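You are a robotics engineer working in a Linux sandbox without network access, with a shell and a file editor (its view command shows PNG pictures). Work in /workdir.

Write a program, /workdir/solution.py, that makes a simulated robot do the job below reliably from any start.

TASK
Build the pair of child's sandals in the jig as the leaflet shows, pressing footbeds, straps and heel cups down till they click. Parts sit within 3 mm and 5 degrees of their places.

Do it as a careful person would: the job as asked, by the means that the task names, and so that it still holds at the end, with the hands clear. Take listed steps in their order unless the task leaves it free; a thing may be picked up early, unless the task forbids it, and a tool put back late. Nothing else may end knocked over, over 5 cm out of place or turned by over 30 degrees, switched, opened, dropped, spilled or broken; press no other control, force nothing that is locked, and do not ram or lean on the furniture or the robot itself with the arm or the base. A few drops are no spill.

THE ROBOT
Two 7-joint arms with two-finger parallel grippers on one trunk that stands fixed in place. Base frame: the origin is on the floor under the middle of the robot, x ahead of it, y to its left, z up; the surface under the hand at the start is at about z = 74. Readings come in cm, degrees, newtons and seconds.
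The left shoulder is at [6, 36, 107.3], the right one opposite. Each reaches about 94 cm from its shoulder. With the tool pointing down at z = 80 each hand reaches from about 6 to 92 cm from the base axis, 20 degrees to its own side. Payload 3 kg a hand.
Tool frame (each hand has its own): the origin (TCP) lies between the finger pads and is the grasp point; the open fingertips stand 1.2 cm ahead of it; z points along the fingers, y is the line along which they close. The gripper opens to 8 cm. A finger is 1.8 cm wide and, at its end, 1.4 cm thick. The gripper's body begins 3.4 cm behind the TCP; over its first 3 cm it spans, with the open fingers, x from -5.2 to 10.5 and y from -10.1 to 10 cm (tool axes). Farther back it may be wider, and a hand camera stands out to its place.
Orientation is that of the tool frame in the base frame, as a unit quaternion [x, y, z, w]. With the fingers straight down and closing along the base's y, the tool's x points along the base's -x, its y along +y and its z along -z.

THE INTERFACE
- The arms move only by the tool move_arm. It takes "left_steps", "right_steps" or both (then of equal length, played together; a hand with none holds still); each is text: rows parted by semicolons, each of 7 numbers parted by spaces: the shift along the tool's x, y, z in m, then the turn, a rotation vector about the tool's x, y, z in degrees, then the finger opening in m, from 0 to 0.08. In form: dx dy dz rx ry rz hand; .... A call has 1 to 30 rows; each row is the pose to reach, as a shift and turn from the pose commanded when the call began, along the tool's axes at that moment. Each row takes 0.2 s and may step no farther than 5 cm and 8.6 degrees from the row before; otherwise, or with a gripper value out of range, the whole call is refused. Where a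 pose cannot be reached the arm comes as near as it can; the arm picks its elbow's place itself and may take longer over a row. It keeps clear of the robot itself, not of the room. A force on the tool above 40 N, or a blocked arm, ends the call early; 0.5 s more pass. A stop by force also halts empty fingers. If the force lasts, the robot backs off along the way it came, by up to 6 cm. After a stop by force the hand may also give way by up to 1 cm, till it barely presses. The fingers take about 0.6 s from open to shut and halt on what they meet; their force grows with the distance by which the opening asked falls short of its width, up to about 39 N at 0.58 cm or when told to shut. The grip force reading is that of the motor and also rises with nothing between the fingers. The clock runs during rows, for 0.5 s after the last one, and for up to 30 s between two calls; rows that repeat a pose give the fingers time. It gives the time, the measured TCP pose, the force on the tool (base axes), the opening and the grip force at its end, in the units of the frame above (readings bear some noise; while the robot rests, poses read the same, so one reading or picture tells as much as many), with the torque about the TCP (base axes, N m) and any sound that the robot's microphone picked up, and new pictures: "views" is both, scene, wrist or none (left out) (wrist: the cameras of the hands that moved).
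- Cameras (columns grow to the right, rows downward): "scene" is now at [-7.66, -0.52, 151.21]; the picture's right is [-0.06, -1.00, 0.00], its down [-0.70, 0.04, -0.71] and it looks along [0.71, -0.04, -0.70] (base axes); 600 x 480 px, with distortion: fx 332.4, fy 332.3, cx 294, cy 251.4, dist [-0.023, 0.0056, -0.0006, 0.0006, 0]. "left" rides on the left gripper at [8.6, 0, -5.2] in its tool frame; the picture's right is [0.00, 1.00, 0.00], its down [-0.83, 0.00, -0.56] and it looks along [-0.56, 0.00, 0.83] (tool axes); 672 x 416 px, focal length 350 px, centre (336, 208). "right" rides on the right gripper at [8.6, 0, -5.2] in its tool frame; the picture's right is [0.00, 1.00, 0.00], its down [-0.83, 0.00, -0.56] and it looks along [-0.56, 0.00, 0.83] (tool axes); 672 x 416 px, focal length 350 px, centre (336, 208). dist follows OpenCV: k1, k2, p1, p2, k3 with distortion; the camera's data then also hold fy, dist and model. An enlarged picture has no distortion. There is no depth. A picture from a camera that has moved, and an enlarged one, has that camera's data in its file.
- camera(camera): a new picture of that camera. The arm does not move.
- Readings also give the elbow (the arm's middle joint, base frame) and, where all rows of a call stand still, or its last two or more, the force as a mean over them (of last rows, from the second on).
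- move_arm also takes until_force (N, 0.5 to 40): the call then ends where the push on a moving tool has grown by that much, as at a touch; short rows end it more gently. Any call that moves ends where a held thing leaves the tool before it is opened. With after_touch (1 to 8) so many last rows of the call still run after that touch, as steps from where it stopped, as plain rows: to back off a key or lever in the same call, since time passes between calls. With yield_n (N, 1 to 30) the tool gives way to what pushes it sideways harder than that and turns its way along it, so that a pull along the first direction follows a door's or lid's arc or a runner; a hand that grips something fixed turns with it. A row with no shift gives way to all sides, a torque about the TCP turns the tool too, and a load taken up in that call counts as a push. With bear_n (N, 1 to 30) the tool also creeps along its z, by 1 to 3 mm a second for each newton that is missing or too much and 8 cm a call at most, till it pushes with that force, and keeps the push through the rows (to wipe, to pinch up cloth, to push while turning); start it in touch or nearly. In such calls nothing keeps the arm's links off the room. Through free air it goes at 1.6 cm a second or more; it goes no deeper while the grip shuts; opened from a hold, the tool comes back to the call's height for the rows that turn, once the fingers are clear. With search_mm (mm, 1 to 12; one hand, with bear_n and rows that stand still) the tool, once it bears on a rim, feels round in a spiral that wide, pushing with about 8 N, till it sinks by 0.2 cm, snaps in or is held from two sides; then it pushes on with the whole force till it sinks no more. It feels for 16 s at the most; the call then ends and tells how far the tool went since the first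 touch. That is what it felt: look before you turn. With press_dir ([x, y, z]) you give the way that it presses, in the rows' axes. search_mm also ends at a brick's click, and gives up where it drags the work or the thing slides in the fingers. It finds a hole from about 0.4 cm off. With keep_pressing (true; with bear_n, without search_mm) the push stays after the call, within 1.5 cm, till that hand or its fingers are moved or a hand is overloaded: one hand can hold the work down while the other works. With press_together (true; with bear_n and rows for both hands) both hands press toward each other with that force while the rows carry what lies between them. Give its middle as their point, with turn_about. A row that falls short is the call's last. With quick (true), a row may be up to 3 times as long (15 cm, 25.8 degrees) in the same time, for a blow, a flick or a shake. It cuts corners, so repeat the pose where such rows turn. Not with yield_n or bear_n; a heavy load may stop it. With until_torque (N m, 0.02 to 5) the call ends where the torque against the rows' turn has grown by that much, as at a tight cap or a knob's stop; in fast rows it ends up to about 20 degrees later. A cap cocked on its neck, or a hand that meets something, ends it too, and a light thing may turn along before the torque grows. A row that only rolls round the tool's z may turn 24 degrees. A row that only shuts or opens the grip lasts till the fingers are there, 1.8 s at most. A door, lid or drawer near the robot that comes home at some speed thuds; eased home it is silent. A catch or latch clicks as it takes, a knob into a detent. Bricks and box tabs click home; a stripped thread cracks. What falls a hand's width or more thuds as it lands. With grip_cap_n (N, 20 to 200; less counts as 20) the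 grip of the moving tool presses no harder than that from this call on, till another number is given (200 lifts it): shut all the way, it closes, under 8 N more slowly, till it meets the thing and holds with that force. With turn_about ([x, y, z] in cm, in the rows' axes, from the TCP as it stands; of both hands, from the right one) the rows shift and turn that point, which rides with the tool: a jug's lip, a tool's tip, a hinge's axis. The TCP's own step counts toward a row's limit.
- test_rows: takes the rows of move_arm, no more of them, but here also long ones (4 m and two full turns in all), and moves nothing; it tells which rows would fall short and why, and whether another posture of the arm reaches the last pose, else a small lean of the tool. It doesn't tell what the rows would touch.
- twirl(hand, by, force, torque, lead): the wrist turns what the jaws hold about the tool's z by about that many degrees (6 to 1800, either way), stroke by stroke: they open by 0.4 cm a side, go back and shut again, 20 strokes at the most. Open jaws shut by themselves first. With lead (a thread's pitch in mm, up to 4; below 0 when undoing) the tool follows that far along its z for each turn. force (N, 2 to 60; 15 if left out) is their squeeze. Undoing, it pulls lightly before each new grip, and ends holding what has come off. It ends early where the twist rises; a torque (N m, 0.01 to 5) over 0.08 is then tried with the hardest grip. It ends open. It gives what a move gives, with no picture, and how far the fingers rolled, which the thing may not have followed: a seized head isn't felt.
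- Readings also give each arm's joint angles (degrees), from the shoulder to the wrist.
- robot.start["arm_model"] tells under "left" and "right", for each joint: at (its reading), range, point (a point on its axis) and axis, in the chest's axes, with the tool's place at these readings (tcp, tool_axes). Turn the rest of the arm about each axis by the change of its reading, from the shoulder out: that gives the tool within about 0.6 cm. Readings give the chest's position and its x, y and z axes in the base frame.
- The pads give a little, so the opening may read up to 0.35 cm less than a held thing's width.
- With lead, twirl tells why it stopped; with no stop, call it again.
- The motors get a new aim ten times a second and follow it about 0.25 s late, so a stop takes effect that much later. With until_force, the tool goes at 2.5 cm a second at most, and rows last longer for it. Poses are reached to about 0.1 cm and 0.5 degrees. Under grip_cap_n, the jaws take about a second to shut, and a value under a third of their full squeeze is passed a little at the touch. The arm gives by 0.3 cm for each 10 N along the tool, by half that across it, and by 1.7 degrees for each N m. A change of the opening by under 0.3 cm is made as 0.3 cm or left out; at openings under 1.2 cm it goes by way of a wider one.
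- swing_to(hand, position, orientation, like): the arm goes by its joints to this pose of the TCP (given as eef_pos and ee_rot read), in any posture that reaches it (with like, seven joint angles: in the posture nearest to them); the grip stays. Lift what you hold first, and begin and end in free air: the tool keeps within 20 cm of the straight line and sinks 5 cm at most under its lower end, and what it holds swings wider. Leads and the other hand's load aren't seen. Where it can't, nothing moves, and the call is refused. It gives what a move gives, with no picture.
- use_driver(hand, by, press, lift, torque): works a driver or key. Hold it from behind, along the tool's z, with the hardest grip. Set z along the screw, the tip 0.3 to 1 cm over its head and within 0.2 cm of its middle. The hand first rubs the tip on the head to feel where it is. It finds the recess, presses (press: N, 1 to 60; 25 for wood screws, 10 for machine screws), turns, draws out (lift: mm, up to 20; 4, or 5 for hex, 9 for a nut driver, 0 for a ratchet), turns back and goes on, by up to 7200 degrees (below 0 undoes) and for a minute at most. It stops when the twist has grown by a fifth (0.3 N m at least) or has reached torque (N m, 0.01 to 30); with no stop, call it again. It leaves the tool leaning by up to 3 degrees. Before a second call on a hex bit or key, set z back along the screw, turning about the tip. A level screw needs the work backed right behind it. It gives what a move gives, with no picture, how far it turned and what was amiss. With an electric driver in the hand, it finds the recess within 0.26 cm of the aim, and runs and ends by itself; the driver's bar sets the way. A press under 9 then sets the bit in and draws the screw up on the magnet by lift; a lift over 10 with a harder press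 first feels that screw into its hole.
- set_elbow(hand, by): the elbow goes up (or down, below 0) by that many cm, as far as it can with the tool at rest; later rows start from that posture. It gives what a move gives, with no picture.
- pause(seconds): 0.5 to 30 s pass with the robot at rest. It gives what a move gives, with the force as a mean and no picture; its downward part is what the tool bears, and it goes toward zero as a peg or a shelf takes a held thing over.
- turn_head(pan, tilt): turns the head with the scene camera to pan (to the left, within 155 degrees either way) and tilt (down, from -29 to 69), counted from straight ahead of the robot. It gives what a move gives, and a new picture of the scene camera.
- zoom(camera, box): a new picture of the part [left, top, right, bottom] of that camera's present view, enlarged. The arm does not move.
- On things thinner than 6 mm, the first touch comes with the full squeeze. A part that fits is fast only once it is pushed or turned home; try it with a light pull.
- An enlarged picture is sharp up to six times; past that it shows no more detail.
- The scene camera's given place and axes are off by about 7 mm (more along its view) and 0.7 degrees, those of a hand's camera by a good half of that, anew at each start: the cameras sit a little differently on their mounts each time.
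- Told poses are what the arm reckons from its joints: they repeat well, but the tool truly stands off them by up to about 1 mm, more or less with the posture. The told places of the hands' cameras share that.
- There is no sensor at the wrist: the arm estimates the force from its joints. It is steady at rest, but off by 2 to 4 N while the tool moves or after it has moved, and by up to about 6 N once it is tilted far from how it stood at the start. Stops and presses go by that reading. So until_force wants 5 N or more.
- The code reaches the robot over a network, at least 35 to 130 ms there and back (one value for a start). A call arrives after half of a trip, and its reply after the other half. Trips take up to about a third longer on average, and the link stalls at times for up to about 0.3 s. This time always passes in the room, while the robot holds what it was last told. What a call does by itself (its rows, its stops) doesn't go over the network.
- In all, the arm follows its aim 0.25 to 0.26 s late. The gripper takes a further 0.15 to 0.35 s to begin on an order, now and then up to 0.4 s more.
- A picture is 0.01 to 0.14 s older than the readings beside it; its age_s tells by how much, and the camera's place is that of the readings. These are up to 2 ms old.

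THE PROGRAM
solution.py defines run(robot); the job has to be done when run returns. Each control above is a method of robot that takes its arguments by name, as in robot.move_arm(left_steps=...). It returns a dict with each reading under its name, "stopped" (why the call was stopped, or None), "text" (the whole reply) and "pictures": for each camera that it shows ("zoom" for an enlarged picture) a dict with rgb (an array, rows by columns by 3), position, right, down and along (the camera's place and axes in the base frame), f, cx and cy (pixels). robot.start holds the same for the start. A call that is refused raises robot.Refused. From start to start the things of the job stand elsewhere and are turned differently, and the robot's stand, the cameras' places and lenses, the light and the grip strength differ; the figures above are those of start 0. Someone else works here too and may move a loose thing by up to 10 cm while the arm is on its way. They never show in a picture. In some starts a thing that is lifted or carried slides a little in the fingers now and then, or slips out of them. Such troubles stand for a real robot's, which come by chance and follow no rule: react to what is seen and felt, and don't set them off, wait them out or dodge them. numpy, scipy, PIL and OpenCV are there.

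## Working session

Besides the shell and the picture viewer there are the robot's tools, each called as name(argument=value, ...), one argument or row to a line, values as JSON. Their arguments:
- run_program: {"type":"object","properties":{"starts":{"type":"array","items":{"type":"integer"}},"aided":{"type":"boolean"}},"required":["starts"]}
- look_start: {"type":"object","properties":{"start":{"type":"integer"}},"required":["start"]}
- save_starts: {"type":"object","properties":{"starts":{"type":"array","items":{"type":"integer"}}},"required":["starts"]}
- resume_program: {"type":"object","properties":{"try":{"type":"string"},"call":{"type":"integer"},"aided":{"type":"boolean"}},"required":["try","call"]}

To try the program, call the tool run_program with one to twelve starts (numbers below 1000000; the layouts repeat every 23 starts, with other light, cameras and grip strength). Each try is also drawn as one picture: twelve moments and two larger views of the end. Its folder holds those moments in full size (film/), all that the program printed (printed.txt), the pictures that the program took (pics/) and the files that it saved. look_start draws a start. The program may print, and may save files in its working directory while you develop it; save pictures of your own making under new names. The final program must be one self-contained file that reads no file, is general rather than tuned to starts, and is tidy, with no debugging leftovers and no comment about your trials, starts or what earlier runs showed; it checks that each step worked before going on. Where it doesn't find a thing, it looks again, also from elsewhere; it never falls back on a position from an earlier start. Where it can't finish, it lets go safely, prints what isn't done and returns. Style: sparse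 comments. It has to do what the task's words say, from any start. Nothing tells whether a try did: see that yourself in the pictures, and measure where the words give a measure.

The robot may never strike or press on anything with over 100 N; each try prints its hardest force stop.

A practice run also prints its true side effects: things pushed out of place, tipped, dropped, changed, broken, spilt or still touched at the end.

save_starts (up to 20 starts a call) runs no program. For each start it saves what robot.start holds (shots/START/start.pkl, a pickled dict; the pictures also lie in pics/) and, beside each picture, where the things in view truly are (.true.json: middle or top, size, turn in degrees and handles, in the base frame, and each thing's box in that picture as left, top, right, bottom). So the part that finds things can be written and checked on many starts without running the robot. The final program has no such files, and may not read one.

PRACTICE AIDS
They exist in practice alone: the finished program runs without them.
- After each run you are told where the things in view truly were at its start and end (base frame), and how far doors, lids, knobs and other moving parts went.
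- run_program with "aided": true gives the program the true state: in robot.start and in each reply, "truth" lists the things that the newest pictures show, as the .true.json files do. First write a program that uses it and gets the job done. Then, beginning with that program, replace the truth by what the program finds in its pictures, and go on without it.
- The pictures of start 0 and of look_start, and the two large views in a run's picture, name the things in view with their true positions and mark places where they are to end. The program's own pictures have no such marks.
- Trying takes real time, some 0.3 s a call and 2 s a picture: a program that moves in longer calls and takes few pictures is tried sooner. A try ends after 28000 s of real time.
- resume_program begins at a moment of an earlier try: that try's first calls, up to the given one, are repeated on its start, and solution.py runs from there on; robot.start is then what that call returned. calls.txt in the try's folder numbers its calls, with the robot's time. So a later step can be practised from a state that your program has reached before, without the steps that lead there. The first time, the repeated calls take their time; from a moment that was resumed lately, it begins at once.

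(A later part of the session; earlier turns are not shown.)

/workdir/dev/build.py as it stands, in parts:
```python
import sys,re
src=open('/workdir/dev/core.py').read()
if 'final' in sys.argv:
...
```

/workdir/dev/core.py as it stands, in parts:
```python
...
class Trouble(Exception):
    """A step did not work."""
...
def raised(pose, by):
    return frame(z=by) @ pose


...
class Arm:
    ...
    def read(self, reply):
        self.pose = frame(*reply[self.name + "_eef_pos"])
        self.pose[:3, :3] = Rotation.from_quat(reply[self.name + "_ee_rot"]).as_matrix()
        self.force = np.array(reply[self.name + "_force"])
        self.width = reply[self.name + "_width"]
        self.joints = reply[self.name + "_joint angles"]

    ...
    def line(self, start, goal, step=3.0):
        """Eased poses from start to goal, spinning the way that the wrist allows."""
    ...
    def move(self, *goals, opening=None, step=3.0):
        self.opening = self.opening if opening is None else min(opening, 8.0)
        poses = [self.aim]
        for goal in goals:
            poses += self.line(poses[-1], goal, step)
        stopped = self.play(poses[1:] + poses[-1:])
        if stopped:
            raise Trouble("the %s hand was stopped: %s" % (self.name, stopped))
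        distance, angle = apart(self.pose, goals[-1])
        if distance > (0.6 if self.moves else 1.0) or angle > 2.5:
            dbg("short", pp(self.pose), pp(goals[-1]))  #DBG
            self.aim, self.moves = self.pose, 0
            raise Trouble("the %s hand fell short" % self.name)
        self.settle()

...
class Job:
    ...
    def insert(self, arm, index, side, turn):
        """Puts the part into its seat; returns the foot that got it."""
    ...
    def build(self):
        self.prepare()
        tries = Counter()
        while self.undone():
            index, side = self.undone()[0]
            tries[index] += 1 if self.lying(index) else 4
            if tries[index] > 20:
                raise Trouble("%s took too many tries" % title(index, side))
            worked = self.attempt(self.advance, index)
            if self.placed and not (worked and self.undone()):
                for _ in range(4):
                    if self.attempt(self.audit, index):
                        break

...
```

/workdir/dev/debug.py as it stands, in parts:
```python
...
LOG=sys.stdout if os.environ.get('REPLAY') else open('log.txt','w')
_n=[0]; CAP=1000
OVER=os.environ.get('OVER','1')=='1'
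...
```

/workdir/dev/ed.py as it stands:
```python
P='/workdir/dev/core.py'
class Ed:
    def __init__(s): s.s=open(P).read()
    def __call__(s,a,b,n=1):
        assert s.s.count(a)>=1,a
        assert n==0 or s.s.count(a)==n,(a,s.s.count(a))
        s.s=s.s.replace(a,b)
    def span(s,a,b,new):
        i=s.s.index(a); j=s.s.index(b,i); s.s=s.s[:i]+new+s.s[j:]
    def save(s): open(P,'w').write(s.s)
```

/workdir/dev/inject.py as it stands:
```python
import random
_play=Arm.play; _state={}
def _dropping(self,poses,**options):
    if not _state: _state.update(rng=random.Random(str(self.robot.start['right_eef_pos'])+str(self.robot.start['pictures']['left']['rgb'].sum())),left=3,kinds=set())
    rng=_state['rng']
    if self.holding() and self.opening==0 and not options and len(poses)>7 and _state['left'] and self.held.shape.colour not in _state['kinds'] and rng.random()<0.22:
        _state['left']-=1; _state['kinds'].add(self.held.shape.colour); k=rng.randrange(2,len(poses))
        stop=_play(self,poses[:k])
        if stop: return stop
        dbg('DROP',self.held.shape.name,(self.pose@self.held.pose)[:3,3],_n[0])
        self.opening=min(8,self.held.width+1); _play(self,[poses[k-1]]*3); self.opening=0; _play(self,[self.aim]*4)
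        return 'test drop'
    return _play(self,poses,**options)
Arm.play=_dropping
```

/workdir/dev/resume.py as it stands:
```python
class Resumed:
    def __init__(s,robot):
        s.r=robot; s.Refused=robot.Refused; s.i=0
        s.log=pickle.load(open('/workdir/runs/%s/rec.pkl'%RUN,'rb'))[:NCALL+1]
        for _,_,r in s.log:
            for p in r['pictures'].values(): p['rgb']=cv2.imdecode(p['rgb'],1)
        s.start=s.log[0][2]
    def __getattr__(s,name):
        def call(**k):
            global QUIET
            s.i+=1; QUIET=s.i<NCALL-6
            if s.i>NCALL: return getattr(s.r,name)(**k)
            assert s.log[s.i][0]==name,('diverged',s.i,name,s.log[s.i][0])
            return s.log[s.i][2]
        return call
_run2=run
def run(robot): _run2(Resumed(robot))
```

```bash
cd /workdir && grep "^PLAN\|^TROUBLE\|^DRAG\|^EXAMINED\|^RIGHTING\|limit\|gripped" runs/032_start42/log.txt | cut -c1-170; cp dev/core.py dev/core_v8.py
```

```text
EXAMINED heel cup [74.99, -29.37, 75.88] 3 heel cup [74.17, -29.16, 77.4, 179.64, -0.12, 171.48] 0.99 8
PLAN heel cup 1 3.04 False right [-2.06, 1.22, -0.0, -73.89] 3.1 8
RIGHTING 179.62 179.62 False
  gripped [0.23, -0.08, 0.01, -0.01, -0.03, 0.74] 0.4 0.41 -0.05
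EXAMINED heel cup [60.19, -18.17, 75.87] 3 heel cup [59.35, -18.0, 77.38, 179.93, 0.01, 177.08] 0.99 29
PLAN heel cup 1 46.23 False left [0.25, 1.57, -30.0, 0.0] 5.9 29
RIGHTING 179.93 90.0 False
  gripped [-0.03, 0.06, 0.03, -1.73, -0.09, -2.78] 0.92 3.55 -0.06
EXAMINED heel cup [56.06, 14.18, 75.63] 3 heel cup [58.11, 13.97, 76.34, -168.54, -89.82, 163.67] 0.99 53
PLAN heel cup 1 25.21 False left [0.27, 3.0, 35.0, 0.0] 5.88 53
RIGHTING 90.17 0.0 False
  gripped [0.01, 0.04, -0.04, 0.15, 0.01, -0.11] 0.97 3.48 -0.03
PLAN heel cup -1 9.29 True right [0.02, 2.89, 15.0, 180.0] 5.88 70
  gripped [0.12, -0.01, -0.01, -0.04, -0.15, -0.2] 0.99 3.48 -0.02
PLAN heel cup 1 0.84 True right [-0.3, 2.7, 0.0, -0.0] 5.88 97
  gripped [-0.04, 0.06, 0.01, -0.02, -0.06, -0.46] 0.99 3.46 -0.03
```

```bash
cd /workdir && python3 - <<'EOF'
s=open('dev/inject.py').read()
s=s.replace("_play(self,[poses[k-1]]*3); self.opening=0; _play(self,[self.aim]*4)","_play(self,[poses[k-1]]*3); _play(self,self.line(self.aim,raised(self.aim,5))); self.opening=0; _play(self,[self.aim]*4)").replace("rng.random()<0.22","rng.random()<0.28")
open('dev/inject.py','w').write(s)
import sys; sys.path.insert(0,'/workdir/dev')
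from ed import Ed
e=Ed()
e('''raise Trouble("the %s hand was stopped: %s" % (self.name, stopped))''','''raise Trouble(stopped.split(";")[0])''')
e('tries[index] > 20','tries[index] > 24')
e.save()
EOF
sed -i 's/CAP=1000/CAP=1200/' dev/debug.py; python3 dev/build.py dev/inject.py
```

```text
(no output)
```

run_program(
  starts=[45,46,47,48,49,50],
)

```text
start 45: the program ran to its end; ended at 854 s after 453 calls; force stops 0; side effects: none; picture: runs/033_start45/film.png
truly, at the start (base frame, cm): white left-foot outsole middle [66.1, 32.2, 74.8], turned -77.0 degrees; blue heel pad middle [64.1, 42.8, 74.8], turned -64.0 degrees; white right-foot outsole middle [67.1, 17.9, 74.8], turned -63.0 degrees; blue heel pad middle [78.9, 40.3, 74.8], turned -58.0 degrees; yellow left-foot footbed middle [70.8, -16.3, 74.6], turned -65.0 degrees; pink toe strap middle [88.4, 32.8, 75.9], turned -74.0 degrees; teal instep strap middle [84.0, -16.4, 76.4], turned -76.0 degrees; purple heel cup middle [70.1, -35.8, 75.7], turned -60.0 degrees; yellow right-foot footbed middle [65.7, -27.8, 74.6], turned -83.0 degrees; pink toe strap middle [84.1, 20.7, 75.9], turned -50.0 degrees; teal instep strap middle [90.5, -24.2, 76.4], turned -117.0 degrees; purple heel cup middle [78.3, -27.7, 75.7], turned -99.0 degrees; door lever middle [31.0, 67.1, 102.1], turned to -0.0 degrees (shut 0.0, open 40.0)
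truly, at the end (base frame, cm): white left-foot outsole middle [74.6, 8.6, 75.6], turned -83.0 degrees; blue heel pad middle [69.5, 8.0, 76.2], turned -89.0 degrees; white right-foot outsole middle [75.7, -1.8, 75.6], turned -83.0 degrees; blue heel pad middle [70.5, -2.4, 76.2], turned -76.0 degrees; yellow left-foot footbed middle [74.6, 8.6, 76.4], turned -83.0 degrees; pink toe strap middle [78.2, 9.0, 78.1], turned -83.0 degrees; teal instep strap middle [74.0, 8.5, 78.6], turned -83.0 degrees; purple heel cup middle [68.6, 7.9, 77.9], turned -83.0 degrees; yellow right-foot footbed middle [75.7, -1.8, 76.4], turned -83.0 degrees; pink toe strap middle [79.3, -1.3, 78.1], turned -83.0 degrees; teal instep strap middle [75.1, -1.8, 78.6], turned -83.0 degrees; purple heel cup middle [69.7, -2.4, 77.9], turned -83.0 degrees; door lever middle [31.0, 67.1, 102.1], turned to -0.0 degrees (shut 0.0, open 40.0)
truly, parts that move: door lever turns from 0 (shut) to 40 (open) degrees: -0 at the start, -0 to -0 on the way, -0 at the end
DROP toe strap [87.3, 30.4, 79.5] 189
Setback: test drop
cpu 45 calls 453

start 46: the program ran to its end; ended at 852 s after 484 calls; force stops 0; side effects: none; picture: runs/033_start46/film.png
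truly, at the start (base frame, cm): white left-foot outsole middle [65.0, 23.2, 74.8], turned -98.0 degrees; blue heel pad middle [76.8, 25.8, 74.8], turned -95.0 degrees; white right-foot outsole middle [62.0, 10.6, 74.8], turned -75.0 degrees; blue heel pad middle [75.5, 32.8, 74.8], turned -115.0 degrees; yellow left-foot footbed middle [65.1, -20.7, 74.6], turned -86.0 degrees; pink toe strap middle [91.5, 24.0, 75.9], turned -62.0 degrees; teal instep strap middle [80.5, -20.3, 76.4], turned -71.0 degrees; purple heel cup middle [59.8, -42.4, 75.7], turned -54.0 degrees; yellow right-foot footbed middle [66.5, -29.7, 74.6], turned -88.0 degrees; pink toe strap middle [78.9, 9.5, 75.9], turned -124.0 degrees; teal instep strap middle [82.4, -33.6, 76.4], turned -79.0 degrees; purple heel cup middle [86.4, -43.2, 75.7], turned -84.0 degrees; sandal leaflet middle [100.5, -14.0, 87.3], turned -76.0 degrees; door lever middle [35.5, 63.3, 102.1], turned to -0.0 degrees (shut 0.0, open 40.0)
truly, at the end (base frame, cm): white left-foot outsole middle [73.6, 1.2, 75.6], turned -89.0 degrees; blue heel pad middle [68.4, 1.1, 76.2], turned -109.0 degrees; white right-foot outsole middle [73.9, -9.3, 75.6], turned -89.0 degrees; blue heel pad middle [68.7, -9.4, 76.2], turned -141.0 degrees; yellow left-foot footbed middle [73.6, 1.2, 76.4], turned -89.0 degrees; pink toe strap middle [77.2, 1.2, 78.1], turned -88.0 degrees; teal instep strap middle [73.0, 1.1, 78.6], turned -89.0 degrees; purple heel cup middle [67.5, 1.0, 77.9], turned -88.0 degrees; yellow right-foot footbed middle [73.9, -9.3, 76.4], turned -89.0 degrees; pink toe strap middle [77.5, -9.2, 78.1], turned -89.0 degrees; teal instep strap middle [73.3, -9.3, 78.6], turned -89.0 degrees; purple heel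 cup middle [67.8, -9.4, 77.9], turned -89.0 degrees; door lever middle [35.5, 63.3, 102.1], turned to -0.0 degrees (shut 0.0, open 40.0)
truly, parts that move: door lever turns from 0 (shut) to 40 (open) degrees: -0 at the start, -0 to -0 on the way, -0 at the end
DROP left outsole [69.4, 12.2, 79.6] 51
Setback: test drop
DROP right footbed [60.2, -26.7, 77.4] 192
Setback: test drop
DROP toe strap [77.6, 9.9, 76.7] 259
Setback: test drop
cpu 47 calls 484

start 47: the program ran to its end; ended at 1115 s after 575 calls; force stops 1, the hardest at 40 N; side effects: none; picture: runs/033_start47/film.png
truly, at the start (base frame, cm): white left-foot outsole middle [70.6, 20.2, 74.8], turned -80.0 degrees; blue heel pad middle [81.3, 28.5, 74.8], turned -78.0 degrees; white right-foot outsole middle [69.2, 9.4, 74.8], turned -87.0 degrees; blue heel pad middle [68.7, 31.4, 74.8], turned -66.0 degrees; yellow left-foot footbed middle [70.3, -24.0, 74.6], turned -88.0 degrees; pink toe strap middle [82.5, 18.0, 75.9], turned -87.0 degrees; teal instep strap middle [87.0, -24.9, 76.4], turned -104.0 degrees; purple heel cup middle [70.2, -46.9, 75.7], turned -99.0 degrees; yellow right-foot footbed middle [69.5, -35.2, 74.6], turned -77.0 degrees; pink toe strap middle [80.5, 8.4, 75.9], turned -98.0 degrees; teal instep strap middle [89.0, -34.4, 76.4], turned -93.0 degrees; purple heel cup middle [76.5, -45.9, 75.7], turned -121.0 degrees; door lever middle [37.6, 60.7, 102.1], turned to -0.0 degrees (shut 0.0, open 40.0)
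truly, at the end (base frame, cm): white left-foot outsole middle [74.3, -2.3, 75.6], turned -90.0 degrees; blue heel pad middle [69.1, -2.4, 76.2], turned -98.0 degrees; white right-foot outsole middle [74.4, -12.7, 75.6], turned -90.0 degrees; blue heel pad middle [69.2, -12.7, 76.2], turned -55.0 degrees; yellow left-foot footbed middle [74.3, -2.3, 76.4], turned -90.0 degrees; pink toe strap middle [77.9, -2.3, 78.1], turned -90.0 degrees; teal instep strap middle [73.7, -2.4, 78.6], turned -90.0 degrees; purple heel cup middle [68.2, -2.4, 77.9], turned -90.0 degrees; yellow right-foot footbed middle [74.4, -12.7, 76.4], turned -89.0 degrees; pink toe strap middle [78.0, -12.7, 78.1], turned -89.0 degrees; teal instep strap middle [73.8, -12.7, 78.6], turned -89.0 degrees; purple heel cup middle [68.3, -12.8, 77.9], turned -90.0 degrees; door lever middle [37.6, 60.7, 102.1], turned to -0.0 degrees (shut 0.0, open 40.0)
truly, parts that move: door lever turns from 0 (shut) to 40 (open) degrees: -0 at the start, -0 to -0 on the way, -0 at the end
DROP heel pad [81.4, 28.5, 79.0] 96
Setback: test drop
DROP left footbed [72.0, -17.7, 79.6] 180
Setback: test drop
DRAG left footbed [71.6, -15.4, 77.2] [-0.9, -0.3, 0.0]
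DRAG left footbed [70.6, -16.4, 76.4] [-0.9, -0.3, 0.0]
DRAG left footbed [70.4, -16.8, 76.3] [-0.9, -0.3, 0.0]
DRAG left footbed [68.4, -17.9, 76.1] [-1.0, 0.0, 0.0]
DROP toe strap [61.9, 0.6, 77.8] 384
Setback: test drop
cpu 75 calls 575

start 48: the program ran to its end; ended at 1896 s after 979 calls; force stops 5, the hardest at 53 N; side effects: none; picture: runs/033_start48/film.png
truly, at the start (base frame, cm): white left-foot outsole middle [62.3, 26.4, 74.8], turned -95.0 degrees; blue heel pad middle [75.5, 28.3, 74.8], turned -69.0 degrees; white right-foot outsole middle [64.2, 13.4, 74.8], turned -74.0 degrees; blue heel pad middle [66.7, 34.9, 74.8], turned -98.0 degrees; yellow left-foot footbed middle [69.5, -19.0, 74.6], turned -93.0 degrees; pink toe strap middle [83.9, 25.7, 75.9], turned -81.0 degrees; teal instep strap middle [84.8, -20.2, 76.4], turned -86.0 degrees; purple heel cup middle [60.4, -28.6, 75.7], turned -77.0 degrees; yellow right-foot footbed middle [74.4, -28.9, 74.6], turned -79.0 degrees; pink toe strap middle [80.3, 13.3, 75.9], turned -90.0 degrees; purple heel cup middle [80.5, -38.9, 75.7], turned -45.0 degrees; door lever middle [32.8, 63.5, 102.1], turned to -0.0 degrees (shut 0.0, open 40.0)
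truly, at the end (base frame, cm): white left-foot outsole middle [74.9, 4.0, 75.6], turned -85.0 degrees; blue heel pad middle [69.8, 3.5, 76.2], turned -94.0 degrees; white right-foot outsole middle [75.9, -6.5, 75.6], turned -85.0 degrees; blue heel pad middle [70.7, -6.9, 76.2], turned -149.0 degrees; yellow left-foot footbed middle [74.9, 4.0, 76.4], turned -85.0 degrees; pink toe strap middle [78.5, 4.3, 78.1], turned -85.0 degrees; teal instep strap middle [74.4, 3.9, 78.6], turned -85.0 degrees; purple heel cup middle [68.9, 3.4, 77.9], turned -85.0 degrees; yellow right-foot footbed middle [75.9, -6.5, 76.4], turned -85.0 degrees; pink toe strap middle [79.5, -6.1, 78.1], turned -85.0 degrees; teal instep strap middle [75.3, -6.5, 78.6], turned -85.0 degrees; purple heel cup middle [69.8, -7.0, 77.9], turned -85.0 degrees; door lever middle [32.8, 63.5, 102.1], turned to -0.0 degrees (shut 0.0, open 40.0)
truly, parts that move: door lever turns from 0 (shut) to 40 (open) degrees: -0 at the start, -0 to -0 on the way, -0 at the end
DROP left outsole [63.0, 25.3, 79.6] 66
Setback: test drop
DROP heel pad [70.0, 3.6, 77.8] 137
Setback: test drop
Setback: the heel pad would not go in
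Setback: the heel pad does not lie as it seemed to
Setback: the heel pad would not go in
Setback: the left heel pad is not seen in its seat
DROP right footbed [76.0, -16.3, 80.6] 708
Setback: test drop
DRAG right footbed [75.2, -13.6, 75.3] [-0.9, -0.3, 0.0]
cpu 101 calls 979

start 49: the program ran to its end; ended at 1413 s after 674 calls; force stops 0; side effects: none; picture: runs/033_start49/film.png
truly, at the start (base frame, cm): white left-foot outsole middle [67.1, 31.2, 74.8], turned -93.0 degrees; blue heel pad middle [58.2, 41.0, 74.8], turned -55.0 degrees; white right-foot outsole middle [65.7, 18.1, 74.8], turned -85.0 degrees; blue heel pad middle [80.5, 43.1, 74.8], turned -85.0 degrees; yellow left-foot footbed middle [72.6, -13.3, 74.6], turned -89.0 degrees; pink toe strap middle [80.1, 35.0, 75.9], turned -83.0 degrees; teal instep strap middle [86.5, -11.5, 76.4], turned -78.0 degrees; purple heel cup middle [66.3, -36.5, 75.7], turned -95.0 degrees; yellow right-foot footbed middle [69.8, -24.9, 74.6], turned -72.0 degrees; pink toe strap middle [77.9, 22.8, 75.9], turned -96.0 degrees; teal instep strap middle [87.9, -24.5, 76.4], turned -79.0 degrees; purple heel cup middle [83.2, -32.8, 75.7], turned -77.0 degrees; door lever middle [30.6, 67.0, 102.1], turned to -0.0 degrees (shut 0.0, open 40.0)
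truly, at the end (base frame, cm): white left-foot outsole middle [73.9, 8.4, 75.6], turned -84.0 degrees; blue heel pad middle [68.7, 7.7, 76.2], turned -78.0 degrees; white right-foot outsole middle [75.0, -2.0, 75.6], turned -83.0 degrees; blue heel pad middle [69.9, -2.6, 76.2], turned -111.0 degrees; yellow left-foot footbed middle [74.1, -2.0, 77.4], turned -85.0 degrees; pink toe strap middle [80.1, 35.0, 75.9], turned -83.0 degrees; teal instep strap middle [86.5, -11.5, 76.4], turned -78.0 degrees; purple heel cup middle [66.3, -36.5, 75.7], turned -95.0 degrees; yellow right-foot footbed middle [69.8, -24.9, 74.6], turned -72.0 degrees; pink toe strap middle [77.9, 22.8, 75.9], turned -96.0 degrees; teal instep strap middle [87.9, -24.5, 76.4], turned -79.0 degrees; purple heel cup middle [83.2, -32.8, 75.7], turned -77.0 degrees; door lever middle [30.6, 67.0, 102.1], turned to -0.0 degrees (shut 0.0, open 40.0)
truly, parts that move: door lever turns from 0 (shut) to 40 (open) degrees: -0 at the start, -0 to -0 on the way, -0 at the end
Setback: stopped in row 7 (left hand): the held thing left the tool
DROP left footbed [74.0, -2.0, 80.0] 173
Setback: test drop
Setback: the right heel pad was not found
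Setback: the right heel pad was not found
Setback: the right heel pad was not found
Setback: the right heel pad was not found
Setback: the right heel pad was not found
Setback: the right heel pad was not found
Stopped: the right heel pad took too many tries
Not done: the right heel pad
Not done: the left footbed
Not done: the right footbed
Not done: the left toe strap
Not done: the right toe strap
Not done: the left instep strap
Not done: the right instep strap
Not done: the left heel cup
Not done: the right heel cup
cpu 84 calls 674

start 50: the program ran to its end; ended at 1018 s after 550 calls; force stops 0; side effects: none; picture: runs/033_start50/film.png
truly, at the start (base frame, cm): white left-foot outsole middle [66.1, 23.6, 74.8], turned -92.0 degrees; blue heel pad middle [62.0, 32.4, 74.8], turned -99.0 degrees; white right-foot outsole middle [64.1, 11.9, 74.8], turned -62.0 degrees; blue heel pad middle [80.8, 34.6, 74.8], turned -114.0 degrees; yellow left-foot footbed middle [67.3, -21.6, 74.6], turned -101.0 degrees; pink toe strap middle [78.5, 26.8, 75.9], turned -61.0 degrees; teal instep strap middle [80.4, -21.9, 76.4], turned -83.0 degrees; purple heel cup middle [68.9, -43.8, 75.7], turned -97.0 degrees; yellow right-foot footbed middle [67.2, -32.2, 74.6], turned -94.0 degrees; pink toe strap middle [81.1, 12.9, 75.9], turned -115.0 degrees; teal instep strap middle [79.5, -30.0, 76.4], turned -73.0 degrees; purple heel cup middle [75.8, -45.3, 75.7], turned -95.0 degrees; door lever middle [38.1, 61.9, 102.1], turned to -0.0 degrees (shut 0.0, open 40.0); sandal leaflet middle [99.1, 2.3, 87.3], turned -82.0 degrees
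truly, at the end (base frame, cm): white left-foot outsole middle [75.0, -1.0, 75.6], turned -90.0 degrees; blue heel pad middle [69.7, -11.5, 76.2], turned -85.0 degrees; white right-foot outsole middle [74.9, -11.6, 75.6], turned -90.0 degrees; blue heel pad middle [69.8, -1.1, 76.2], turned -138.0 degrees; yellow left-foot footbed middle [75.0, -1.0, 76.4], turned -89.0 degrees; pink toe strap middle [78.6, -1.0, 78.1], turned -90.0 degrees; teal instep strap middle [74.4, -1.1, 78.6], turned -90.0 degrees; purple heel cup middle [68.9, -1.1, 77.9], turned -89.0 degrees; yellow right-foot footbed middle [74.9, -11.6, 76.4], turned -90.0 degrees; pink toe strap middle [78.5, -11.5, 78.1], turned -90.0 degrees; teal instep strap middle [74.3, -11.5, 78.6], turned -90.0 degrees; purple heel cup middle [68.8, -11.5, 77.9], turned -90.0 degrees; door lever middle [38.1, 61.9, 102.1], turned to -0.0 degrees (shut 0.0, open 40.0)
truly, parts that move: door lever turns from 0 (shut) to 40 (open) degrees: -0 at the start, -0 to -0 on the way, -0 at the end
DROP right outsole [74.3, -10.1, 77.7] 77
Setback: test drop
Setback: stopped in row 11 (left hand): the held thing left the tool
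DROP right footbed [66.1, -19.4, 80.1] 247
Setback: test drop
DRAG right footbed [65.7, -16.6, 76.1] [-0.9, -0.3, 0.0]
cpu 44 calls 550
```

```bash
cd /workdir && ls runs | tail -12 && wc -l dev/core.py
```

```text
027_start41
028_start41
029_start41
030_start41
031_start41
032_start42
033_start45
033_start46
033_start47
033_start48
033_start49
033_start50
1784 dev/core.py
```

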